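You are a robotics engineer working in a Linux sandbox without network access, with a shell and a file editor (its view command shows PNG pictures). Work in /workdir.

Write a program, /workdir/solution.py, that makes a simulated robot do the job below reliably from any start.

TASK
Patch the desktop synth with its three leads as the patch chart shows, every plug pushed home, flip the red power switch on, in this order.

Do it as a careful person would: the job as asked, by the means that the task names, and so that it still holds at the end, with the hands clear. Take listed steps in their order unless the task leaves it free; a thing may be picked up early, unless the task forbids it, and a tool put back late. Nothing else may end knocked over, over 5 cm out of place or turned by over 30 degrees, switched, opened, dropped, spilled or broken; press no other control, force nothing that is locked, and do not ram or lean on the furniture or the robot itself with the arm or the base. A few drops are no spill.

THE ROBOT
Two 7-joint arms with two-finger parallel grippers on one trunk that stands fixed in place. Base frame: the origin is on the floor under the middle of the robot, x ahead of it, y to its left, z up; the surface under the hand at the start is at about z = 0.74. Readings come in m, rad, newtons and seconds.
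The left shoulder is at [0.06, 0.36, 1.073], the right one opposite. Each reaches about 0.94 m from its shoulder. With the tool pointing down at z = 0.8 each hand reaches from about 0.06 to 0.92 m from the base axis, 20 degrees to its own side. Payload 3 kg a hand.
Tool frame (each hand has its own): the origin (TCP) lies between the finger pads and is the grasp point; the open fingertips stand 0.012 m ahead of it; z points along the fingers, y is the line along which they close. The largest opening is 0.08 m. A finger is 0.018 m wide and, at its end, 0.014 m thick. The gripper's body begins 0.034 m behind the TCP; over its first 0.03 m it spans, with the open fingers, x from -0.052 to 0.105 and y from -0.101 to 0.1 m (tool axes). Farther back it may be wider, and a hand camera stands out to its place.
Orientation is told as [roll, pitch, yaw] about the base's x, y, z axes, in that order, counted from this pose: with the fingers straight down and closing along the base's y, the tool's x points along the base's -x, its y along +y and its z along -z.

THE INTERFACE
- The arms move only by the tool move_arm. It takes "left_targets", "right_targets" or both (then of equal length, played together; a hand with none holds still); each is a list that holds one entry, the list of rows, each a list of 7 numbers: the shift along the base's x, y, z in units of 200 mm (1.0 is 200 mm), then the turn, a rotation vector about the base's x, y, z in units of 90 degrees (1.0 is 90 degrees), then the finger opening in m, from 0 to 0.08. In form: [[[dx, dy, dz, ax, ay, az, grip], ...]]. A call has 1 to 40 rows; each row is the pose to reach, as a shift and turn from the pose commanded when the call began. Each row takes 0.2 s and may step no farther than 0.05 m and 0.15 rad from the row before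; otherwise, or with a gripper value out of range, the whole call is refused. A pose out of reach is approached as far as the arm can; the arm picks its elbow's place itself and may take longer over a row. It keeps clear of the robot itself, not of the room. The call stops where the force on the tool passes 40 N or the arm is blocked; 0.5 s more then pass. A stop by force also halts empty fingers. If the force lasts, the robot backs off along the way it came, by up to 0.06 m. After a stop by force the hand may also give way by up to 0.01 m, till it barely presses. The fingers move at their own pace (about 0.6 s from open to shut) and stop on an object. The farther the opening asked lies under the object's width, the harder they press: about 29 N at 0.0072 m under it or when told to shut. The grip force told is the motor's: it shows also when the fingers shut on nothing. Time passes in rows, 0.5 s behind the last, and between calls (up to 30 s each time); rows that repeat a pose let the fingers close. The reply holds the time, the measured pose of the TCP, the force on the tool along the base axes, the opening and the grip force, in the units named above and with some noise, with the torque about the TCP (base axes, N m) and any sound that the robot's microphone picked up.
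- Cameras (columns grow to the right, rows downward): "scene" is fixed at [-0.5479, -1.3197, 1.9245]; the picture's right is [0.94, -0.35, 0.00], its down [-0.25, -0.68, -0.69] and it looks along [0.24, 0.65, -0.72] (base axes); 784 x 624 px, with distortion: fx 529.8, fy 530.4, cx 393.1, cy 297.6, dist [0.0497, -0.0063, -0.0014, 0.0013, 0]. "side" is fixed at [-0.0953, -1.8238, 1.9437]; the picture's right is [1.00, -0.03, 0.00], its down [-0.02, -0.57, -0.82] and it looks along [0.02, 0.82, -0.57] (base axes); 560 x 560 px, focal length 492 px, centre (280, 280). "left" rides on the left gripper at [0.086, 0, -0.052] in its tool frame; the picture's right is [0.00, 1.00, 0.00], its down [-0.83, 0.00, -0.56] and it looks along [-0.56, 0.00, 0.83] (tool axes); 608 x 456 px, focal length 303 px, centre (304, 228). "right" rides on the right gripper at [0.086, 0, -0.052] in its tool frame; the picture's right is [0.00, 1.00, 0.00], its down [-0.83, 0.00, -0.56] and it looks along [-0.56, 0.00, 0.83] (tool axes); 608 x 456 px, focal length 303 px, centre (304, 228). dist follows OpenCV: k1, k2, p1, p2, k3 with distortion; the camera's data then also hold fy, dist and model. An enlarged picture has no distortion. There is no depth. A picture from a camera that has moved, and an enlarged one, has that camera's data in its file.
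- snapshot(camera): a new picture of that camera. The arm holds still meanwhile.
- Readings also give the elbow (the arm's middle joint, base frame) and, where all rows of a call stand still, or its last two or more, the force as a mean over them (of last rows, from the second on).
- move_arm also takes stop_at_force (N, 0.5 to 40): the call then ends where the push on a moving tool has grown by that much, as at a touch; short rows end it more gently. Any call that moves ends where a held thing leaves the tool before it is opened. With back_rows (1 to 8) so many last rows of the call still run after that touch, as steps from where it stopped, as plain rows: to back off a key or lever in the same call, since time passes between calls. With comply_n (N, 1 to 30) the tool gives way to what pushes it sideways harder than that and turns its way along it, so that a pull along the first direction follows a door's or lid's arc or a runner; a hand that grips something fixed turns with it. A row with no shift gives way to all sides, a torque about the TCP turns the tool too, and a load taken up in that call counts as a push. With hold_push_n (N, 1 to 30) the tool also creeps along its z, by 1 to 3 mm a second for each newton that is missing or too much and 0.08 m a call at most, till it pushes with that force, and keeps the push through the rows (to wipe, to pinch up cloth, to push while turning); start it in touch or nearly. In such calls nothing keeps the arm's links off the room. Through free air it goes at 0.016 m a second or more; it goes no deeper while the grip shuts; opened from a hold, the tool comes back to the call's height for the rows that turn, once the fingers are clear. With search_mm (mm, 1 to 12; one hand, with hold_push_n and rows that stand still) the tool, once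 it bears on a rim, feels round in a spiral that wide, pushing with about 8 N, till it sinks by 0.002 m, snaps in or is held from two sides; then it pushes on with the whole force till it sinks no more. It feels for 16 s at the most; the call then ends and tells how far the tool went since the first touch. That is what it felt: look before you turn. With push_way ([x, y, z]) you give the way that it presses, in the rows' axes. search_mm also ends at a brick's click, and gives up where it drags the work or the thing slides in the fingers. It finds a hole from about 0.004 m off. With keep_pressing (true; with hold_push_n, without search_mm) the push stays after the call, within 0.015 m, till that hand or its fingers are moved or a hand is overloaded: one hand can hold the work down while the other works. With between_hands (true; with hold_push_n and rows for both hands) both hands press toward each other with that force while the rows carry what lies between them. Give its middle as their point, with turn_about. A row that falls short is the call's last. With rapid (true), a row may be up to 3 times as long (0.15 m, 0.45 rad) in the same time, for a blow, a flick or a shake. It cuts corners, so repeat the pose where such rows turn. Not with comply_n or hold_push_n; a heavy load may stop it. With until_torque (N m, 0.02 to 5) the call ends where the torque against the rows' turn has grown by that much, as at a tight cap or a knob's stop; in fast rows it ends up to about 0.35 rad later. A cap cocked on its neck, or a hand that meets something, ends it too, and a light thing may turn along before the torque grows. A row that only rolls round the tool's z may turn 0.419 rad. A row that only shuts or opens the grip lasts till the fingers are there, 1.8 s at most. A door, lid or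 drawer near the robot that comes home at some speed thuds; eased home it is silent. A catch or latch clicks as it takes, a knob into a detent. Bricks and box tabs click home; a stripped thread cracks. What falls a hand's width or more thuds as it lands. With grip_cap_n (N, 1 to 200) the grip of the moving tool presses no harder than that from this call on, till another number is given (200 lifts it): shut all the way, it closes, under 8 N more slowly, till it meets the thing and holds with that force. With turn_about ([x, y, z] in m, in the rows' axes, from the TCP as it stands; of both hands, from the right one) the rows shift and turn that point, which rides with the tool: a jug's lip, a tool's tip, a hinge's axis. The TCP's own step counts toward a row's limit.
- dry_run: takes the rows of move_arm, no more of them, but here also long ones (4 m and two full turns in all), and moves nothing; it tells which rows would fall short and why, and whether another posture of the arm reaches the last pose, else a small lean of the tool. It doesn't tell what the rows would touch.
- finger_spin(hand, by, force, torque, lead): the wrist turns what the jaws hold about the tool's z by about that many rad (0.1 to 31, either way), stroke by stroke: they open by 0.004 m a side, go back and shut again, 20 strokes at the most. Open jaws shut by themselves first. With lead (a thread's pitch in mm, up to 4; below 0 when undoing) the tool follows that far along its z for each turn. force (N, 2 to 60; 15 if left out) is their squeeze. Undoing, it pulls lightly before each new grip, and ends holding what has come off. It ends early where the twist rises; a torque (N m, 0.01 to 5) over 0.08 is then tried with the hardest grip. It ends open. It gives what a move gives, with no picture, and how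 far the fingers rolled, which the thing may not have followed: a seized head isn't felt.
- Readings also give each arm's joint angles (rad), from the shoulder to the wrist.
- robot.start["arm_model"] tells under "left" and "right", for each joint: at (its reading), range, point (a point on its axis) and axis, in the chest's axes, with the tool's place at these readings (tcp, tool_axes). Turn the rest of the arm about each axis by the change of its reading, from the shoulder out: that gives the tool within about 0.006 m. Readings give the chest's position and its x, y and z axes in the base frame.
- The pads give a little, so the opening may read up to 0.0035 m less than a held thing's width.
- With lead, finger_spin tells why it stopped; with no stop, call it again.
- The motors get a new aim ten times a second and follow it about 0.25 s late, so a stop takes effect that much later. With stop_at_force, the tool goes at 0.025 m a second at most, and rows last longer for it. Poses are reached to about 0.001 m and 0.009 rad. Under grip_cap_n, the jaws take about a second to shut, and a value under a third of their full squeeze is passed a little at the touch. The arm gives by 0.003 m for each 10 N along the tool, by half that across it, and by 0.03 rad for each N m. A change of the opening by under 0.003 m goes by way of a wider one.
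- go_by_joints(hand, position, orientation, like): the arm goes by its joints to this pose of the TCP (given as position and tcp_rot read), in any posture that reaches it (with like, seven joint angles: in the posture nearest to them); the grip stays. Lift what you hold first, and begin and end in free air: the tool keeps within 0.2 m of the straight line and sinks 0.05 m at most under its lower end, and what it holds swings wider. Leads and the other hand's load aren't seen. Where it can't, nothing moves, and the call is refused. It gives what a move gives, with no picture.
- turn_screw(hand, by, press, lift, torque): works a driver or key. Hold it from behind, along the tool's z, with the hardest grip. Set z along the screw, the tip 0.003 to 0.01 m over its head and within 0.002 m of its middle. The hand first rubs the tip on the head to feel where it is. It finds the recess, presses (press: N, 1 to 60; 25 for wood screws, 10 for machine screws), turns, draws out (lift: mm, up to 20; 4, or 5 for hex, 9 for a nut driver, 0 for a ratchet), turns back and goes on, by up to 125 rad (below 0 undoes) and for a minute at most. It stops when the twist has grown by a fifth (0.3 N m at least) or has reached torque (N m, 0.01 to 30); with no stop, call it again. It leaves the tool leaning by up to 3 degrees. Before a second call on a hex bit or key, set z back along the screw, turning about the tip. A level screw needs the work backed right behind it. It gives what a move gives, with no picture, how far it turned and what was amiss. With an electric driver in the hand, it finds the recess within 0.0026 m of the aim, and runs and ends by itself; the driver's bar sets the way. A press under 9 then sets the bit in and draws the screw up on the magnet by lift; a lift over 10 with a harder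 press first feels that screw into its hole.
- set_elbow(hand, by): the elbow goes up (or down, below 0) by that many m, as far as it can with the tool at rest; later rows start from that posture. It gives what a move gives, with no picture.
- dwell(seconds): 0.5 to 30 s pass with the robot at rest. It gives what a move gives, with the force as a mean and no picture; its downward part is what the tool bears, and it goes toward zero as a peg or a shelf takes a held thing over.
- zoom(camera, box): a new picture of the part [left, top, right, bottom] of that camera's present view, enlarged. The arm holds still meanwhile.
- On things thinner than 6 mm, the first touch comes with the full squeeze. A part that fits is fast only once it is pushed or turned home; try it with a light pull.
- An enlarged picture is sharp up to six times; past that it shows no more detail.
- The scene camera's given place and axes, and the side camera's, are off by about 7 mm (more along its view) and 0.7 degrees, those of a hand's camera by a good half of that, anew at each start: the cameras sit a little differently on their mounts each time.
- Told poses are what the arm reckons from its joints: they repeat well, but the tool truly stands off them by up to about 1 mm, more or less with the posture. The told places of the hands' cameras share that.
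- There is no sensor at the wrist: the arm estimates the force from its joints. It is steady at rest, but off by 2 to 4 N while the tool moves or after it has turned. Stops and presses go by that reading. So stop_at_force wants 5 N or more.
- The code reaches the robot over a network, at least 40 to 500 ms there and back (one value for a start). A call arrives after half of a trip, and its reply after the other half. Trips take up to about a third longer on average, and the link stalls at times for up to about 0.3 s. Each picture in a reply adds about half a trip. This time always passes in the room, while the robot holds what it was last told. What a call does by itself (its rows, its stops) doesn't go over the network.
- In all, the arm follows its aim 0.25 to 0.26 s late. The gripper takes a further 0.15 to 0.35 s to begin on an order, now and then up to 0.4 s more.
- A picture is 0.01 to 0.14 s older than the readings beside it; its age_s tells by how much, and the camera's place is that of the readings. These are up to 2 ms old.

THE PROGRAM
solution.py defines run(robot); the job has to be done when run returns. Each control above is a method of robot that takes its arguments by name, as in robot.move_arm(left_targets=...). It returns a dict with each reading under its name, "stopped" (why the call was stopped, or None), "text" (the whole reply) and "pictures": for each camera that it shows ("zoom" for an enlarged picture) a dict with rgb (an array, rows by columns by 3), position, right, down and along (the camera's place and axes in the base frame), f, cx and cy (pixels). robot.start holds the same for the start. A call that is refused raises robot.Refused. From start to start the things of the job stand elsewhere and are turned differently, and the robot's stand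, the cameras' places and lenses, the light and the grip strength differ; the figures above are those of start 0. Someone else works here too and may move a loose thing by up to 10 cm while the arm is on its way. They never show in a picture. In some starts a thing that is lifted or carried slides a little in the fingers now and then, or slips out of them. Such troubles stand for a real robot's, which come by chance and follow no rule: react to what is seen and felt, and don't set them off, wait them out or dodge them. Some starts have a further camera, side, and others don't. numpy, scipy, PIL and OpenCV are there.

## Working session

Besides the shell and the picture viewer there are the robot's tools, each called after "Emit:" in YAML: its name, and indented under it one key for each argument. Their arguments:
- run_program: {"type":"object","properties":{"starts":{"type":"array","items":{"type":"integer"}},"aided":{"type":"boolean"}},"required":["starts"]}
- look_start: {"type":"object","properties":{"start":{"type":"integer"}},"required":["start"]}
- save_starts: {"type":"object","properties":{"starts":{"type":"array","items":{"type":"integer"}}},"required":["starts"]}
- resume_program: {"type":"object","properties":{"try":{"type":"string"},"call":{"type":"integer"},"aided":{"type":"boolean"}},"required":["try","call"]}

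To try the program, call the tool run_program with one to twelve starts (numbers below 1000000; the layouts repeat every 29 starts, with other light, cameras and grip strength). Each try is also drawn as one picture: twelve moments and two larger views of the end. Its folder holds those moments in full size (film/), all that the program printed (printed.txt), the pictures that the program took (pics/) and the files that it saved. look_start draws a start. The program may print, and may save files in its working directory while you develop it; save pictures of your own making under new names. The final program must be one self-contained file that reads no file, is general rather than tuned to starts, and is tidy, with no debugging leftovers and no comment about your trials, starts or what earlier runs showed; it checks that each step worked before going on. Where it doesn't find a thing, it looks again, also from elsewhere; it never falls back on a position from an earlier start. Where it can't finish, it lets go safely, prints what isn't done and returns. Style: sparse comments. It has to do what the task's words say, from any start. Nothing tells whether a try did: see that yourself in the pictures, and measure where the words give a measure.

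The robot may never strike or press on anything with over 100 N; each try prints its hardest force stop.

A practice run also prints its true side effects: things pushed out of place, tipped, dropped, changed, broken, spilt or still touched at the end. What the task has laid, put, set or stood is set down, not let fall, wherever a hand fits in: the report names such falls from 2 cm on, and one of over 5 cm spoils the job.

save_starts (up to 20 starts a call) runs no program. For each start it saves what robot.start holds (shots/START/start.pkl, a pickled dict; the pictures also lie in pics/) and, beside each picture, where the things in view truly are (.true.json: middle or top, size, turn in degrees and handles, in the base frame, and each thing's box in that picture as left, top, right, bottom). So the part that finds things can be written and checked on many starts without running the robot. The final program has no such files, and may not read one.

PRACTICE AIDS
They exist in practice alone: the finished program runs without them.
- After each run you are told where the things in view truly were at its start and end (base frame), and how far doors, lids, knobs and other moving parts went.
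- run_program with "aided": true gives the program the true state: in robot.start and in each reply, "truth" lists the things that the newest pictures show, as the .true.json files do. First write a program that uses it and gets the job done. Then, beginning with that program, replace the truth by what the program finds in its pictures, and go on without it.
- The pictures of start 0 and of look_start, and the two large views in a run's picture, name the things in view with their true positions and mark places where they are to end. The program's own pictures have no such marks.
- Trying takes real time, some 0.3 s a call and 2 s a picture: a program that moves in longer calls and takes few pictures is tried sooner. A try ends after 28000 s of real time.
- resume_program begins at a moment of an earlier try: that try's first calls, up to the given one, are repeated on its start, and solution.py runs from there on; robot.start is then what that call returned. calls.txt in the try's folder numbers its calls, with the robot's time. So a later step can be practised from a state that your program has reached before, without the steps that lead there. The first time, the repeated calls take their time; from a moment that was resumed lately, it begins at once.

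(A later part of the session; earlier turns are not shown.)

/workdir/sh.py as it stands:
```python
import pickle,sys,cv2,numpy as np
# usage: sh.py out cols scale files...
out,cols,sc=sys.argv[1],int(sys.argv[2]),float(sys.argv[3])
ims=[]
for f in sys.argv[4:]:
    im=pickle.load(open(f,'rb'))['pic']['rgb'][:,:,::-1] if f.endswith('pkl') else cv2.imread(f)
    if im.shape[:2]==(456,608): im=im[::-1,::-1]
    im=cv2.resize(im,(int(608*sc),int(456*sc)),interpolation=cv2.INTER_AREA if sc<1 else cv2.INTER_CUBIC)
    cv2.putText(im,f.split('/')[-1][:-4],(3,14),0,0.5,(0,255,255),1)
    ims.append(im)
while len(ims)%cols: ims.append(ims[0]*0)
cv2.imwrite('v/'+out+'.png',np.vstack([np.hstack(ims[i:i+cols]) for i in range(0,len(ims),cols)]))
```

Emit:
run_program:
  starts: [2,3,9,13,14]
  aided: true

```text
start 2: the program ran to its end; ended at 36 s after 28 calls; force stops 0; side effects: none; picture: runs/005_start2/film.png
truly, at the start (base frame, m): yellow synth lead middle [0.562, -0.313, 0.743]; yellow synth plug middle [0.668, -0.259, 0.747], turned -73.0 degrees; yellow synth plug middle [0.68, -0.299, 0.747], turned -73.0 degrees; green synth lead middle [0.524, -0.218, 0.743]; green synth plug middle [0.526, -0.099, 0.747], turned -11.0 degrees; green synth plug middle [0.567, -0.107, 0.747], turned -11.0 degrees; purple synth lead middle [0.64, 0.256, 0.743]; purple synth plug middle [0.744, 0.197, 0.747], turned -130.0 degrees; purple synth plug middle [0.717, 0.165, 0.747], turned -130.0 degrees; red power switch middle [0.779, -0.183, 0.856], turned to -14.0 degrees (shut -14.0, open 14.0); desktop synth tune knob middle [0.804, 0.035, 0.86], turned to -20.0 degrees (shut -140.0, open 140.0); thumb nut middle [0.656, -0.537, 0.892], turned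 -90.0 degrees; desktop synth speed knob middle [0.804, -0.02, 0.86], turned to 40.0 degrees (shut -140.0, open 140.0); desktop synth cutoff knob middle [0.803, -0.127, 0.86], turned to 75.0 degrees (shut -140.0, open 140.0)
truly, at the end (base frame, m): yellow synth lead middle [0.562, -0.313, 0.743]; yellow synth plug middle [0.668, -0.259, 0.747], turned -73.0 degrees; yellow synth plug middle [0.68, -0.299, 0.747], turned -73.0 degrees; green synth lead middle [0.524, -0.218, 0.743]; green synth plug middle [0.526, -0.099, 0.747], turned -11.0 degrees; green synth plug middle [0.567, -0.107, 0.747], turned -11.0 degrees; purple synth lead middle [0.64, 0.256, 0.743]; purple synth plug middle [0.744, 0.197, 0.747], turned -130.0 degrees; purple synth plug middle [0.717, 0.165, 0.747], turned -130.0 degrees; red power switch middle [0.779, -0.183, 0.856], turned to -14.0 degrees (shut -14.0, open 14.0); scrap tray middle [0.67, -0.425, 0.754], turned -88.0 degrees; desktop synth cutoff knob middle [0.803, -0.127, 0.86], turned to 75.0 degrees (shut -140.0, open 140.0); thumb nut middle [0.656, -0.537, 0.892], turned -90.0 degrees; desktop synth volume knob middle [0.804, -0.075, 0.86], turned to -60.0 degrees (shut -140.0, open 140.0); desktop synth middle [0.798, -0.075, 0.797], turned -90.0 degrees; valve middle [0.656, -0.579, 0.828], turned -90.0 degrees
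truly, parts that move: red power switch turns from -14 (shut) to 14 (open) degrees: -14 at the start, -14 to -14 on the way, -14 at the end; desktop synth tune knob turns from -140 (shut) to 140 (open) degrees: -20 at the start, -20 to -20 on the way, -20 at the end; desktop synth speed knob turns from -140 (shut) to 140 (open) degrees: 40 at the start, 40 to 40 on the way, 40 at the end; desktop synth cutoff knob turns from -140 (shut) to 140 (open) degrees: 75 at the start, 75 to 75 on the way, 75 at the end; desktop synth volume knob turns from -140 (shut) to 140 (open) degrees: -60 at the start, -60 to -60 on the way, -60 at the end
]
t 7.7 left want [ 0.688 -0.076  1.1  ] at [0.6881, -0.0754, 1.1] [  0. -25.   0.] F [0.8, 1.9, -1.1] T [-0.02, 0.19, -0.21] w 0.08 0.1 stop None []
    ['head pan, tilt: [-0.075, 0.747]']
t 10.2 left want [ 0.688 -0.076  0.9  ] at [0.6878, -0.0758, 0.9004] [ 0.  -0.2 -0.1] F [-0.7, 1.2, -2.3] T [-0.04, 0.08, -0.15] w 0.08 0.1 stop None []
    ['head pan, tilt: [-0.075, 0.747]']
t 12.7 left want [0.668 0.014 0.88 ] at [0.6683, 0.0144, 0.8803] [  0.  -24.9 -35. ] F [0.6, 1.7, -0.6] T [0.1, 0.08, -0.12] w 0.08 0.0 stop None []
    ['head pan, tilt: [-0.075, 0.747]']
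t 15.0 left want [ 0.668 -0.076  0.82 ] at [0.6682, -0.0754, 0.8203] [ -0.2 -29.9   0. ] F [-1.1, 1.8, 0.1] T [-0.25, 0.11, -0.2] w 0.08 0.0 stop None []
    ['head pan, tilt: [-0.075, 0.747]']
t 16.9 left want [ 0.648 -0.076  0.94 ] at [0.6483, -0.0759, 0.9408] [-0.1 -9.9  0.1] F [1.5, 1.9, -1.6] T [-0.04, 0.21, -0.24] w 0.08 0.1 stop None []
    ['head pan, tilt: [-0.075, 0.747]']
t 19.3 left want [0.7005 0.181  0.887 ] at [0.7006, 0.1814, 0.8865] [ -0.1  -0.1 -40.1] F [2.3, -0.3, -1.0] T [0.07, 0.42, -0.08] w 0.08 0.0 stop None []
    ['head pan, tilt: [-0.075, 0.747]']
t 22.0 left want [0.45 0.4  1.05] at [0.4504, 0.4003, 1.0501] [-0.3  0.1  0. ] F [1.6, 0.3, -0.4] T [0.1, 0.19, -0.06] w 0.08 0.1 stop None []
    ['head pan, tilt: [-0.075, 0.747]']
t 25.4 right want [ 0.688 -0.076  0.9  ] at [0.6881, -0.0761, 0.8997] [-0.1  0.1  0. ] F [-0.7, 0.9, -0.7] T [0.1, -0.05, 0.17] w 0.08 0.0 stop None []
    ['head pan, tilt: [-0.075, 0.747]']
t 27.9 right want [ 0.668 -0.166  0.88 ] at [0.6682, -0.1661, 0.8802] [ -0.1 -24.9  34.9] F [-1.2, 2.6, 0.7] T [-0.38, -0.21, 0.06] w 0.08 0.0 stop None []
    ['head pan, tilt: [-0.075, 0.747]']
t 30.2 right want [ 0.668 -0.076  0.82 ] at [0.6682, -0.0758, 0.8198] [  0.1 -29.8  -0.1] F [-1.8, 1.6, 0.1] T [-0.16, -0.42, -0.09] w 0.08 0.2 stop None []
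    ['head pan, tilt: [-0.075, 0.747]']
t 31.7 right want [ 0.648 -0.076  0.94 ] at [0.6474, -0.076, 0.9399] [  0.2 -10.1   0.1] F [1.3, 2.0, -1.3] T [-0.17, 0.03, -0.08] w 0.08 0.0 stop None []
    ['head pan, tilt: [-0.075, 0.747]']
t 33.5 right want [ 0.5165 -0.103   0.887 ] at [0.5167, -0.1034, 0.887] [ 0.  -0.1  0. ] F [-0.5, 1.9, 1.5] T [-0.09, 0.06, -0.1] w 0.08 0.1 stop None []
    ['head pan, tilt: [-0.075, 0.747]']
t 35.8 right want [ 0.644 -0.279  0.887] at [0.644, -0.2791, 0.8871] [-0.2  0.2 16.9] F [-2.4, 1.6, 1.1] T [-0.18, -0.21, 0.0] w 0.08 0.0 stop None []
    ['head pan, tilt: [-0.075, 0.747]']

start 3: the program ran to its end; ended at 40 s after 28 calls; force stops 0; side effects: none; picture: runs/005_start3/film.png
truly, at the start (base frame, m): yellow synth lead middle [0.614, -0.259, 0.743]; yellow synth plug middle [0.712, -0.202, 0.747], turned -60.0 degrees; yellow synth plug middle [0.733, -0.238, 0.747], turned -60.0 degrees; green synth lead middle [0.608, -0.085, 0.743]; green synth plug middle [0.533, 0.007, 0.747], turned 29.0 degrees; green synth plug middle [0.569, 0.028, 0.747], turned 29.0 degrees; purple synth lead middle [0.791, 0.228, 0.743]; purple synth plug middle [0.883, 0.304, 0.747], turned -60.0 degrees; purple synth plug middle [0.904, 0.268, 0.747], turned -60.0 degrees; red power switch middle [0.762, -0.07, 0.856], turned to -14.0 degrees (shut -14.0, open 14.0); thumb nut middle [0.656, -0.437, 0.892], turned -90.0 degrees; desktop synth tune knob middle [0.802, 0.146, 0.861], turned to -20.0 degrees (shut -140.0, open 140.0); valve guard middle [0.656, -0.505, 0.859], turned -90.0 degrees; desktop synth speed knob middle [0.798, 0.091, 0.86], turned to 40.0 degrees (shut -140.0, open 140.0); valve middle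 [0.656, -0.479, 0.828], turned -90.0 degrees; desktop synth volume knob middle [0.794, 0.036, 0.86], turned to -60.0 degrees (shut -140.0, open 140.0)
truly, at the end (base frame, m): yellow synth lead middle [0.614, -0.259, 0.743]; yellow synth plug middle [0.712, -0.202, 0.747], turned -60.0 degrees; yellow synth plug middle [0.733, -0.238, 0.747], turned -60.0 degrees; green synth lead middle [0.608, -0.085, 0.743]; green synth plug middle [0.569, 0.028, 0.747], turned 29.0 degrees; purple synth lead middle [0.791, 0.228, 0.743]; purple synth plug middle [0.883, 0.304, 0.747], turned -60.0 degrees; purple synth plug middle [0.904, 0.268, 0.747], turned -60.0 degrees; red power switch middle [0.762, -0.07, 0.856], turned to -14.0 degrees (shut -14.0, open 14.0); scrap tray middle [0.67, -0.325, 0.754], turned -88.0 degrees; thumb nut middle [0.656, -0.437, 0.892], turned -90.0 degrees; desktop synth cutoff knob middle [0.791, -0.016, 0.86], turned to 75.0 degrees (shut -140.0, open 140.0); desktop synth volume knob middle [0.794, 0.036, 0.86], turned to -60.0 degrees (shut -140.0, open 140.0); valve guard middle [0.656, -0.505, 0.859], turned -90.0 degrees; desktop synth middle [0.788, 0.036, 0.797], turned -94.0 degrees; valve preamp middle [0.68, -0.505, 0.817], turned -90.0 degrees
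truly, parts that move: red power switch turns from -14 (shut) to 14 (open) degrees: -14 at the start, -14 to -14 on the way, -14 at the end; desktop synth tune knob turns from -140 (shut) to 140 (open) degrees: -20 at the start, -20 to -20 on the way, -20 at the end; desktop synth speed knob turns from -140 (shut) to 140 (open) degrees: 40 at the start, 40 to 40 on the way, 40 at the end; desktop synth volume knob turns from -140 (shut) to 140 (open) degrees: -60 at the start, -60 to -60 on the way, -60 at the end; desktop synth cutoff knob turns from -140 (shut) to 140 (open) degrees: 75 at the start, 75 to 75 on the way, 75 at the end; preamp gain knob turns from -140 (shut) to 140 (open) degrees: -140 at the start, -140 to -140 on the way, -140 at the end
t 1.4 left want [0.56 0.22 1.12] at [0.56, 0.2199, 1.1201] [-0.2  9.8  0. ] F [-0.7, -0.4, 1.6] T [0.03, -0.07, 0.08] w 0.0799 0.1 stop None []
t 2.9 right want [ 0.56 -0.22  1.12] at [0.5596, -0.22, 1.1202] [-0.2  9.9  0. ] F [2.4, -1.1, 1.1] T [0.16, 0.18, 0.05] w 0.0799 0.1 stop None []
t 5.2 right want [ 0.45 -0.4   1.05] at [0.4492, -0.3996, 1.0498] [ 0.  -0.1  0. ] F [2.5, 1.5, 1.0] T [-0.04, 0.21, 0.17] w 0.0799 0.1 stop None []
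t 7.4 left want [0.6797 0.0431 1.1   ] at [0.6797, 0.0425, 1.1] [  0.1 -25.1  -4. ] F [0.6, 0.3, 1.0] T [0.13, -0.01, 0.11] w 0.0799 0.2 stop None []
t 10.1 left want [0.6797 0.0431 0.9   ] at [0.6798, 0.0427, 0.9003] [ 0.1 -0.2 -3.9] F [0.5, -1.2, 1.6] T [0.17, 0.09, -0.11] w 0.0799 0.1 stop None []
t 13.0 left want [0.666  0.1343 0.88  ] at [0.6662, 0.134, 0.88] [  0.1 -25.1 -38.9] F [1.4, 0.5, -0.1] T [0.02, 0.07, -0.25] w 0.0799 0.0 stop None []
t 15.5 left want [0.6597 0.0445 0.82  ] at [0.66, 0.0446, 0.82] [ -0.1 -30.   -3.9] F [0.3, -1.3, 2.4] T [0.27, -0.05, 0.29] w 0.0799 0.1 stop None []
t 17.2 left want [0.6398 0.0459 0.94  ] at [0.6389, 0.0455, 0.9402] [  0.2 -10.4  -4.3] F [-0.1, -0.7, 1.2] T [0.14, -0.02, 0.06] w 0.0799 0.0 stop None []
t 20.3 left want [0.8635 0.286  0.887 ] at [0.8633, 0.2859, 0.8871] [-0.1  0.1 30.1] F [-0.7, -0.4, 0.8] T [0.02, -0.14, 0.2] w 0.0799 0.1 stop None []
t 24.0 left want [0.45 0.4  1.05] at [0.4498, 0.3987, 1.0492] [-0.1 -0.2  0. ] F [0.2, -1.6, 0.5] T [0.25, -0.01, 0.01] w 0.0799 0.1 stop None []
t 28.0 right want [0.6797 0.0431 0.9   ] at [0.6788, 0.0427, 0.9] [-0.2 -0.1 -3.8] F [2.1, -0.7, 0.7] T [0.19, 0.24, 0.11] w 0.0799 0.1 stop None []
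t 30.7 right want [ 0.6535 -0.0453  0.88  ] at [0.6535, -0.0455, 0.88] [  0.2 -24.9  31.1] F [2.1, 1.0, -2.6] T [0.0, 0.11, 0.15] w 0.0799 0.1 stop None []
t 33.2 right want [0.6597 0.0445 0.82  ] at [0.6597, 0.0445, 0.8201] [ -0.2 -29.9  -3.9] F [0.7, 1.6, -0.6] T [-0.14, -0.09, 0.06] w 0.0799 0.0 stop None []
t 35.0 right want [0.6398 0.0459 0.94  ] at [0.6394, 0.0457, 0.9404] [  0.  -10.1  -3.7] F [1.3, 1.8, -0.2] T [-0.17, 0.06, 0.06] w 0.0799 0.1 stop None []
t 36.9 right want [0.521  0.0175 0.887 ] at [0.5203, 0.0174, 0.8868] [-0.2 -0.1  0. ] F [2.3, 0.2, 1.7] T [0.0, 0.17, 0.26] w 0.0799 0.0 stop None []
t 39.8 right want [ 0.6925 -0.22    0.887 ] at [0.693, -0.2209, 0.8868] [ 0.   0.3 30. ] F [2.2, 0.3, 0.0] T [0.07, 0.3, 0.24] w 0.0799 0.2 stop None []

start 9: the program ran to its end; ended at 36 s after 28 calls; force stops 0; side effects: none; picture: runs/005_start9/film.png
truly, at the start (base frame, m): yellow synth lead middle [0.654, -0.315, 0.743]; yellow synth plug middle [0.742, -0.272, 0.747], turned -49.0 degrees; yellow synth plug middle [0.77, -0.303, 0.747], turned -49.0 degrees; green synth lead middle [0.66, -0.159, 0.743]; green synth plug middle [0.588, -0.064, 0.747], turned 27.0 degrees; green synth plug middle [0.625, -0.045, 0.747], turned 27.0 degrees; purple synth lead middle [0.617, 0.219, 0.743]; purple synth plug middle [0.73, 0.255, 0.747], turned -83.0 degrees; purple synth plug middle [0.735, 0.213, 0.747], turned -83.0 degrees; red power switch middle [0.724, -0.122, 0.857], turned to -14.0 degrees (shut -14.0, open 14.0); thumb nut middle [0.606, -0.487, 0.892], turned -90.0 degrees; desktop synth tune knob middle [0.784, 0.089, 0.86], turned to -20.0 degrees (shut -140.0, open 140.0); desktop synth speed knob middle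 [0.775, 0.035, 0.86], turned to 40.0 degrees (shut -140.0, open 140.0); desktop synth cutoff knob middle [0.758, -0.071, 0.86], turned to 75.0 degrees (shut -140.0, open 140.0); desktop synth volume knob middle [0.766, -0.02, 0.86], turned to -60.0 degrees (shut -140.0, open 140.0)
truly, at the end (base frame, m): yellow synth lead middle [0.654, -0.315, 0.743]; yellow synth plug middle [0.742, -0.272, 0.747], turned -49.0 degrees; yellow synth plug middle [0.77, -0.303, 0.747], turned -49.0 degrees; green synth lead middle [0.66, -0.159, 0.743]; green synth plug middle [0.588, -0.064, 0.747], turned 27.0 degrees; green synth plug middle [0.625, -0.045, 0.747], turned 27.0 degrees; purple synth lead middle [0.617, 0.219, 0.743]; purple synth plug middle [0.73, 0.255, 0.747], turned -83.0 degrees; purple synth plug middle [0.735, 0.213, 0.747], turned -83.0 degrees; scrap tray middle [0.62, -0.375, 0.754], turned -88.0 degrees; thumb nut middle [0.606, -0.487, 0.892], turned -90.0 degrees; valve middle [0.606, -0.529, 0.828], turned -90.0 degrees; desktop synth middle [0.76, -0.019, 0.797], turned -99.0 degrees; valve guard middle [0.606, -0.555, 0.859], turned -90.0 degrees; valve preamp middle [0.63, -0.555, 0.817], turned -90.0 degrees; milky valve middle [0.606, -0.581, 0.828], turned -90.0 degrees
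truly, parts that move: red power switch turns from -14 (shut) to 14 (open) degrees: -14 at the start, -14 to -14 on the way, -14 at the end; desktop synth tune knob turns from -140 (shut) to 140 (open) degrees: -20 at the start, -20 to -20 on the way, -20 at the end; desktop synth speed knob turns from -140 (shut) to 140 (open) degrees: 40 at the start, 40 to 40 on the way, 40 at the end; desktop synth cutoff knob turns from -140 (shut) to 140 (open) degrees: 75 at the start, 75 to 75 on the way, 75 at the end; desktop synth volume knob turns from -140 (shut) to 140 (open) degrees: -60 at the start, -60 to -60 on the way, -60 at the end
t 1.4 left want [0.56 0.22 1.12] at [0.56, 0.22, 1.1196] [ 0.  10.1  0. ] F [0.1, -0.8, 0.0] T [-0.05, 0.2, -0.13] w 0.0799 0.0 stop None []
t 3.0 right want [ 0.56 -0.22  1.12] at [0.5603, -0.2202, 1.1199] [-0.2  9.9  0. ] F [0.4, 0.5, 0.7] T [-0.06, 0.15, 0.02] w 0.0799 0.1 stop None []
t 5.2 right want [ 0.45 -0.4   1.05] at [0.4498, -0.3996, 1.0497] [ 0.2 -0.1  0.3] F [1.5, 1.9, 1.1] T [-0.23, 0.17, 0.12] w 0.0799 0.1 stop None []
t 7.4 left want [ 0.6522 -0.0019  1.1   ] at [0.6517, -0.0023, 1.0997] [ -0.1 -25.   -9.1] F [1.5, 0.0, 0.0] T [-0.08, 0.24, 0.1] w 0.0799 0.2 stop None []
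t 9.7 left want [ 0.6522 -0.0019  0.9   ] at [0.6521, -0.0018, 0.9] [-0.2 -0.3 -9.2] F [1.2, 0.5, 0.7] T [-0.15, 0.27, 0.05] w 0.0799 0.0 stop None []
t 12.3 left want [0.6469 0.0902 0.88  ] at [0.6467, 0.0899, 0.8804] [  0.3 -24.9 -44.2] F [-1.0, 1.7, 0.7] T [-0.09, 0.01, 0.09] w 0.0799 0.1 stop None []
t 14.7 left want [0.6325 0.0013 0.82  ] at [0.6326, 0.0015, 0.8196] [  0.  -30.2  -9.3] F [-0.3, -0.4, 0.2] T [0.08, 0.09, -0.08] w 0.0799 0.0 stop None []
t 16.3 left want [0.6127 0.0045 0.94  ] at [0.6123, 0.0048, 0.9397] [ 0.  -9.9 -9.3] F [0.6, 0.0, -1.0] T [0.05, 0.27, 0.07] w 0.0799 0.0 stop None []
t 18.7 left want [0.7025 0.234  0.887 ] at [0.7027, 0.2342, 0.8872] [0.  0.  7.2] F [0.7, -0.8, 0.2] T [-0.06, 0.15, 0.05] w 0.0799 0.1 stop None []
t 21.3 left want [0.45 0.4  1.05] at [0.4495, 0.399, 1.0486] [-0.1 -0.1 -0.1] F [1.4, -0.4, 0.2] T [0.1, 0.25, 0.0] w 0.0799 0.0 stop None []
t 24.9 right want [ 0.6522 -0.0019  0.9   ] at [0.6522, -0.0015, 0.8999] [ 0.   0.  -8.9] F [0.4, 0.1, 1.1] T [0.0, 0.05, 0.09] w 0.0799 0.0 stop None []
t 27.5 right want [ 0.6181 -0.0875  0.88  ] at [0.6185, -0.0877, 0.8802] [  0.2 -24.9  25.9] F [3.0, 0.4, 0.6] T [-0.19, 0.36, 0.02] w 0.0799 0.2 stop None []
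t 29.8 right want [0.6325 0.0013 0.82  ] at [0.6323, 0.0009, 0.8198] [  0.1 -30.   -9.3] F [-0.3, -0.4, 1.7] T [0.09, -0.12, 0.09] w 0.0799 0.1 stop None []
t 31.6 right want [0.6127 0.0045 0.94  ] at [0.6126, 0.0043, 0.94] [ -0.1 -10.2  -9.3] F [0.0, 0.7, 0.0] T [-0.14, 0.0, 0.01] w 0.0799 0.0 stop None []
t 33.2 right want [ 0.5765 -0.0545  0.887 ] at [0.5765, -0.0544, 0.8872] [0.1 0.  0.1] F [0.4, 1.3, 1.1] T [-0.2, 0.01, 0.06] w 0.0799 0.1 stop None []
t 35.8 right want [ 0.726  -0.2875  0.887 ] at [0.7261, -0.2874, 0.8869] [-0.1 -0.3 41.1] F [2.3, 1.5, 1.4] T [-0.29, 0.43, -0.13] w 0.0799 0.1 stop None []

start 13: the program ran to its end; ended at 36 s after 28 calls; force stops 0; side effects: none; picture: runs/005_start13/film.png
truly, at the start (base frame, m): yellow synth lead middle [0.596, -0.098, 0.743]; yellow synth plug middle [0.715, -0.099, 0.747], turned -100.0 degrees; yellow synth plug middle [0.707, -0.14, 0.747], turned -100.0 degrees; green synth lead middle [0.665, 0.068, 0.743]; green synth plug middle [0.617, 0.177, 0.747], turned 14.0 degrees; green synth plug middle [0.658, 0.187, 0.747], turned 14.0 degrees; purple synth lead middle [0.586, 0.315, 0.743]; purple synth plug middle [0.693, 0.366, 0.747], turned -75.0 degrees; purple synth plug middle [0.705, 0.326, 0.747], turned -74.0 degrees; red power switch middle [0.746, -0.021, 0.856], turned to -14.0 degrees (shut -14.0, open 14.0); desktop synth tune knob middle [0.774, 0.197, 0.86], turned to -20.0 degrees (shut -140.0, open 140.0); desktop synth speed knob middle [0.773, 0.142, 0.86], turned to 40.0 degrees (shut -140.0, open 140.0); thumb nut middle [0.606, -0.387, 0.892], turned -90.0 degrees; desktop synth volume knob middle [0.772, 0.087, 0.86], turned to -60.0 degrees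 (shut -140.0, open 140.0); desktop synth cutoff knob middle [0.772, 0.035, 0.86], turned to 75.0 degrees (shut -140.0, open 140.0)
truly, at the end (base frame, m): yellow synth lead middle [0.596, -0.098, 0.743]; yellow synth plug middle [0.715, -0.099, 0.747], turned -100.0 degrees; yellow synth plug middle [0.707, -0.14, 0.747], turned -100.0 degrees; green synth lead middle [0.665, 0.068, 0.743]; green synth plug middle [0.617, 0.177, 0.747], turned 14.0 degrees; green synth plug middle [0.658, 0.187, 0.747], turned 14.0 degrees; purple synth lead middle [0.586, 0.315, 0.743]; purple synth plug middle [0.693, 0.366, 0.747], turned -75.0 degrees; purple synth plug middle [0.705, 0.326, 0.747], turned -74.0 degrees; red power switch middle [0.746, -0.021, 0.856], turned to -14.0 degrees (shut -14.0, open 14.0); desktop synth cutoff knob middle [0.772, 0.035, 0.86], turned to 75.0 degrees (shut -140.0, open 140.0); scrap tray middle [0.62, -0.275, 0.754], turned -88.0 degrees; desktop synth volume knob middle [0.772, 0.087, 0.86], turned to -60.0 degrees (shut -140.0, open 140.0); desktop synth middle [0.766, 0.087, 0.797], turned -91.0 degrees; thumb nut middle [0.606, -0.387, 0.892], turned -90.0 degrees; desktop synth speed knob middle [0.773, 0.142, 0.86], turned to 40.0 degrees (shut -140.0, open 140.0)
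truly, parts that move: red power switch turns from -14 (shut) to 14 (open) degrees: -14 at the start, -14 to -14 on the way, -14 at the end; desktop synth tune knob turns from -140 (shut) to 140 (open) degrees: -20 at the start, -20 to -20 on the way, -20 at the end; desktop synth speed knob turns from -140 (shut) to 140 (open) degrees: 40 at the start, 40 to 40 on the way, 40 at the end; desktop synth volume knob turns from -140 (shut) to 140 (open) degrees: -60 at the start, -60 to -60 on the way, -60 at the end; desktop synth cutoff knob turns from -140 (shut) to 140 (open) degrees: 75 at the start, 75 to 75 on the way, 75 at the end; preamp gain knob turns from -140 (shut) to 140 (open) degrees: -140 at the start, -140 to -140 on the way, -140 at the end
117, 0.761]']
t 7.4 left want [0.6582 0.0878 1.1   ] at [0.6578, 0.0877, 1.0999] [  0.  -24.9  -1.1] F [-0.1, 1.4, -1.2] T [-0.06, -0.17, -0.23] w 0.08 0.1 stop None []
    ['head pan, tilt: [0.117, 0.761]']
t 9.9 left want [0.6582 0.0878 0.9   ] at [0.6579, 0.0879, 0.9] [-0.2  0.  -1.1] F [-0.6, 0.2, -2.2] T [-0.06, -0.21, -0.02] w 0.08 0.1 stop None []
    ['head pan, tilt: [0.117, 0.761]']
t 12.5 left want [0.64   0.1782 0.88  ] at [0.6398, 0.1776, 0.8803] [  0.1 -25.  -35.9] F [-0.8, 0.6, 0.7] T [0.03, 0.01, -0.17] w 0.08 0.0 stop None []
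    ['head pan, tilt: [0.117, 0.761]']
t 14.9 left want [0.6382 0.0882 0.82  ] at [0.6376, 0.0883, 0.8201] [ -0.1 -29.9  -1.1] F [-0.1, 1.3, 0.6] T [0.03, 0.03, -0.25] w 0.08 0.0 stop None []
    ['head pan, tilt: [0.117, 0.761]']
t 16.4 left want [0.6182 0.0886 0.94  ] at [0.6183, 0.0891, 0.94] [  0.1 -10.1  -1.2] F [-0.3, -0.6, -0.8] T [0.1, -0.23, -0.29] w 0.08 0.0 stop None []
    ['head pan, tilt: [0.117, 0.761]']
t 18.8 left want [0.669 0.346 0.887] at [0.6691, 0.3462, 0.8869] [ 0.1  0.  15.1] F [-0.3, 0.0, -0.2] T [0.15, -0.29, 0.03] w 0.08 0.1 stop None []
    ['head pan, tilt: [0.117, 0.761]']
t 21.0 left want [0.45 0.4  1.05] at [0.4501, 0.3997, 1.0492] [ 0.3 -0.3  0.1] F [0.5, 0.5, -1.5] T [0.01, -0.06, 0.03] w 0.08 0.1 stop None []
    ['head pan, tilt: [0.117, 0.761]']
t 25.0 right want [0.6582 0.0878 0.9   ] at [0.6578, 0.0875, 0.8998] [ 0.   0.1 -1.2] F [-1.3, 1.3, 1.3] T [-0.05, 0.01, -0.17] w 0.08 0.0 stop None []
    ['head pan, tilt: [0.117, 0.761]']
t 27.6 right want [ 0.6364 -0.0018  0.88  ] at [0.6361, -0.003, 0.88] [  0.  -25.1  33.7] F [-1.1, -0.1, 0.0] T [-0.08, 0.2, -0.06] w 0.08 0.0 stop None []
    ['head pan, tilt: [0.117, 0.761]']
t 29.9 right want [0.6382 0.0882 0.82  ] at [0.6381, 0.088, 0.82] [ -0.2 -30.   -1.1] F [-1.7, 0.9, -1.1] T [-0.16, -0.12, -0.05] w 0.08 0.0 stop None []
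    ['head pan, tilt: [0.117, 0.761]']
t 31.5 right want [0.6182 0.0886 0.94  ] at [0.6177, 0.0884, 0.9395] [ -0.3 -10.   -0.9] F [-0.5, 1.6, -0.9] T [0.03, 0.03, -0.16] w 0.08 0.2 stop None []
    ['head pan, tilt: [0.117, 0.761]']
t 33.1 right want [0.6075 0.182  0.887 ] at [0.608, 0.1819, 0.8869] [ 0.  -0.1  0.1] F [-1.0, 0.5, 0.1] T [0.2, 0.22, -0.11] w 0.08 0.1 stop None []
    ['head pan, tilt: [0.117, 0.761]']
t 35.9 right want [ 0.681  -0.1195  0.887 ] at [0.6808, -0.1202, 0.887] [ -0.1  -0.1 -10.1] F [-0.7, 1.6, -0.8] T [-0.03, 0.24, 0.14] w 0.08 0.0 stop None []
    ['head pan, tilt: [0.117, 0.761]']

start 14: the program ran to its end; ended at 43 s after 28 calls; force stops 0; side effects: none; picture: runs/005_start14/film.png
truly, at the start (base frame, m): yellow synth lead middle [0.556, -0.191, 0.743]; yellow synth plug middle [0.674, -0.206, 0.747], turned -108.0 degrees; yellow synth plug middle [0.661, -0.246, 0.747], turned -108.0 degrees; green synth lead middle [0.615, -0.138, 0.747]; green synth plug middle [0.584, -0.029, 0.747], turned 15.0 degrees; green synth plug middle [0.624, -0.019, 0.747], turned 15.0 degrees; purple synth lead middle [0.505, 0.145, 0.743]; purple synth plug middle [0.621, 0.174, 0.747], turned -86.0 degrees; purple synth plug middle [0.624, 0.132, 0.747], turned -86.0 degrees; red power switch middle [0.753, -0.112, 0.856], turned to -14.0 degrees (shut -14.0, open 14.0); desktop synth tune knob middle [0.793, 0.104, 0.86], turned to -20.0 degrees (shut -140.0, open 140.0); thumb nut middle [0.606, -0.487, 0.892], turned -90.0 degrees; desktop synth speed knob middle [0.789, 0.049, 0.86], turned to 40.0 degrees (shut -140.0, open 140.0); desktop synth volume knob middle [0.785, -0.006, 0.86], turned to -60.0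 degrees (shut -140.0, open 140.0); desktop synth cutoff knob middle [0.782, -0.058, 0.86], turned to 75.0 degrees (shut -140.0, open 140.0); valve guard middle [0.606, -0.555, 0.859], turned -90.0 degrees
truly, at the end (base frame, m): yellow synth lead middle [0.556, -0.191, 0.743]; yellow synth plug middle [0.674, -0.206, 0.747], turned -108.0 degrees; yellow synth plug middle [0.661, -0.246, 0.747], turned -108.0 degrees; green synth lead middle [0.615, -0.138, 0.747]; green synth plug middle [0.584, -0.029, 0.747], turned 15.0 degrees; green synth plug middle [0.624, -0.019, 0.747], turned 15.0 degrees; purple synth lead middle [0.505, 0.145, 0.743]; purple synth plug middle [0.621, 0.174, 0.747], turned -86.0 degrees; purple synth plug middle [0.624, 0.132, 0.747], turned -86.0 degrees; red power switch middle [0.753, -0.112, 0.856], turned to -14.0 degrees (shut -14.0, open 14.0); scrap tray middle [0.62, -0.375, 0.754], turned -88.0 degrees; thumb nut middle [0.606, -0.487, 0.892], turned -90.0 degrees; desktop synth middle [0.779, -0.005, 0.797], turned -94.0 degrees; valve middle [0.606, -0.529, 0.828], turned -90.0 degrees; valve guard middle [0.606, -0.555, 0.859], turned -90.0 degrees; valve preamp middle [0.63, -0.555, 0.817], turned -90.0 degrees
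truly, parts that move: red power switch turns from -14 (shut) to 14 (open) degrees: -14 at the start, -14 to -14 on the way, -14 at the end; desktop synth tune knob turns from -140 (shut) to 140 (open) degrees: -20 at the start, -20 to -20 on the way, -20 at the end; desktop synth speed knob turns from -140 (shut) to 140 (open) degrees: 40 at the start, 40 to 40 on the way, 40 at the end; desktop synth volume knob turns from -140 (shut) to 140 (open) degrees: -60 at the start, -60 to -60 on the way, -60 at the end; desktop synth cutoff knob turns from -140 (shut) to 140 (open) degrees: 75 at the start, 75 to 75 on the way, 75 at the end
t 1.9 left want [0.56 0.22 1.12] at [0.5599, 0.2202, 1.1199] [-0.2 10.1 -0.1] F [-0.3, -0.5, 0.8] T [-0.23, 0.01, 0.12] w 0.0801 0.0 stop None []
t 3.5 right want [ 0.56 -0.22  1.12] at [0.5599, -0.2199, 1.1201] [ 0.  10.  -0.2] F [0.8, -4.1, -2.1] T [0.46, 0.06, -0.09] w 0.0801 0.0 stop None []
t 6.3 right want [ 0.45 -0.4   1.05] at [0.4495, -0.3999, 1.0495] [ 0.1  0.  -0.2] F [1.1, -1.9, 0.2] T [0.21, 0.38, 0.01] w 0.0801 0.0 stop None []
t 9.5 left want [0.6707 0.0011 1.1   ] at [0.6706, 0.002, 1.0996] [  0. -25.  -4.] F [-1.5, -1.4, -1.3] T [-0.17, -0.16, -0.07] w 0.0801 0.1 stop None []
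t 12.5 left want [0.6707 0.0011 0.9   ] at [0.6706, 0.002, 0.8995] [ 0.1 -0.1 -4.1] F [-0.6, -1.9, -0.3] T [0.07, -0.03, 0.17] w 0.0801 0.1 stop None []
t 16.2 left want [0.657  0.0923 0.88  ] at [0.6567, 0.0923, 0.8798] [ -0.1 -24.9 -39. ] F [-1.1, 0.5, -1.0] T [-0.4, 0.1, 0.31] w 0.0801 0.2 stop None []
t 19.0 left want [0.6507 0.0025 0.82  ] at [0.6505, 0.0023, 0.8199] [ -0.2 -30.   -3.9] F [-1.3, -0.6, -0.7] T [-0.2, -0.09, 0.11] w 0.0801 0.1 stop None []
t 21.1 left want [0.6308 0.0039 0.94  ] at [0.6306, 0.0039, 0.9404] [  0.  -10.1  -4.1] F [-0.8, 0.3, -0.2] T [-0.14, 0.01, 0.1] w 0.0801 0.0 stop None []
t 23.3 left want [0.5925 0.153  0.887 ] at [0.592, 0.1529, 0.887] [-0.1 -0.2  3.8] F [-1.1, -0.4, -0.1] T [-0.08, 0.09, 0.13] w 0.0801 0.0 stop None []
t 26.4 left want [0.45 0.4  1.05] at [0.4498, 0.4001, 1.0492] [-0.2  0.1  0.3] F [-0.9, -0.5, -1.6] T [-0.03, -0.12, 0.08] w 0.0801 0.0 stop None []
t 30.3 right want [0.6707 0.0011 0.9   ] at [0.6703, 0.0013, 0.9001] [-0.2 -0.1 -4.2] F [-2.5, -2.5, -0.7] T [0.22, 0.04, 0.12] w 0.0801 0.1 stop None []
t 33.4 right want [ 0.6445 -0.0873  0.88  ] at [0.6445, -0.0873, 0.8804] [ -0.1 -25.1  31. ] F [-2.2, -2.8, -0.6] T [0.27, 0.0, -0.04] w 0.0801 0.0 stop None []
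t 36.2 right want [0.6507 0.0025 0.82  ] at [0.6509, 0.0027, 0.8201] [ -0.2 -29.9  -4. ] F [1.0, -3.3, -0.9] T [0.17, 0.11, 0.21] w 0.0801 0.1 stop None []
t 38.2 right want [0.6308 0.0039 0.94  ] at [0.6301, 0.0039, 0.9404] [  0.1 -10.   -4. ] F [-1.1, -3.0, -0.7] T [0.32, -0.04, 0.1] w 0.0801 0.1 stop None []
t 40.0 right want [ 0.574 -0.024  0.887] at [0.5737, -0.0241, 0.8869] [0. 0. 0.] F [-0.5, -1.8, -1.4] T [0.37, 0.0, 0.14] w 0.0801 0.2 stop None []
t 42.8 right want [ 0.6375 -0.226   0.887 ] at [0.6374, -0.2264, 0.887] [  0.   0. -18.] F [0.7, -3.2, 0.2] T [0.41, 0.2, 0.18] w 0.0801 0.0 stop None []
```

```bash
cd /workdir; ls -l --time-style=full-iso runs/*/printed.txt; grep -h "^    " runs/00[5-9]*/printed.txt; R=$(ls -d runs/*_start3); python3 sh.py a 3 0.75 $R/{ov_left,ov_right,chart,cal_left0,cal_left1,cal_right2,plug_purple,plug_green,plug_yellow}.pkl runs/*_start14/{chart,plug_green,plug_yellow}.pkl
```

```text
-rw-r--r-- 1 agent agent 2809 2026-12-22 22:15:09.002201420 +0000 runs/002_start0/printed.txt
-rw-r--r-- 1 agent agent 3827 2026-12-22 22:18:19.575864211 +0000 runs/003_start0/printed.txt
-rw-r--r-- 1 agent agent 4101 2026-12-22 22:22:28.779769947 +0000 runs/004_start0/printed.txt
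-rw-r--r-- 1 agent agent 3045 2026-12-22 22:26:57.017017127 +0000 runs/005_start13/printed.txt
-rw-r--r-- 1 agent agent 2450 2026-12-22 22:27:08.221017537 +0000 runs/005_start14/printed.txt
-rw-r--r-- 1 agent agent 3052 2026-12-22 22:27:26.157018193 +0000 runs/005_start2/printed.txt
-rw-r--r-- 1 agent agent 2420 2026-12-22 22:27:05.441017435 +0000 runs/005_start3/printed.txt
-rw-r--r-- 1 agent agent 2430 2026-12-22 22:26:59.233017208 +0000 runs/005_start9/printed.txt
    ['head pan, tilt: [0.117, 0.761]']
    ['head pan, tilt: [0.117, 0.761]']
    ['head pan, tilt: [0.117, 0.761]']
    ['head pan, tilt: [0.117, 0.761]']
    ['head pan, tilt: [0.117, 0.761]']
    ['head pan, tilt: [0.117, 0.761]']
    ['head pan, tilt: [0.117, 0.761]']
    ['head pan, tilt: [0.117, 0.761]']
    ['head pan, tilt: [0.117, 0.761]']
    ['head pan, tilt: [0.117, 0.761]']
    ['head pan, tilt: [0.117, 0.761]']
    ['head pan, tilt: [0.117, 0.761]']
    ['head pan, tilt: [0.117, 0.761]']
    ['head pan, tilt: [0.117, 0.761]']
    ['head pan, tilt: [0.117, 0.761]']
    ['head pan, tilt: [0.117, 0.761]']
    ['head pan, tilt: [-0.075, 0.747]']
    ['head pan, tilt: [-0.075, 0.747]']
    ['head pan, tilt: [-0.075, 0.747]']
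    ['head pan, tilt: [-0.075, 0.747]']
    ['head pan, tilt: [-0.075, 0.747]']
    ['head pan, tilt: [-0.075, 0.747]']
    ['head pan, tilt: [-0.075, 0.747]']
    ['head pan, tilt: [-0.075, 0.747]']
    ['head pan, tilt: [-0.075, 0.747]']
    ['head pan, tilt: [-0.075, 0.747]']
    ['head pan, tilt: [-0.075, 0.747]']
    ['head pan, tilt: [-0.075, 0.747]']
    ['head pan, tilt: [-0.075, 0.747]']
    ['head pan, tilt: [-0.075, 0.747]']
    ['head pan, tilt: [-0.075, 0.747]']
    ['head pan, tilt: [-0.075, 0.747]']
```

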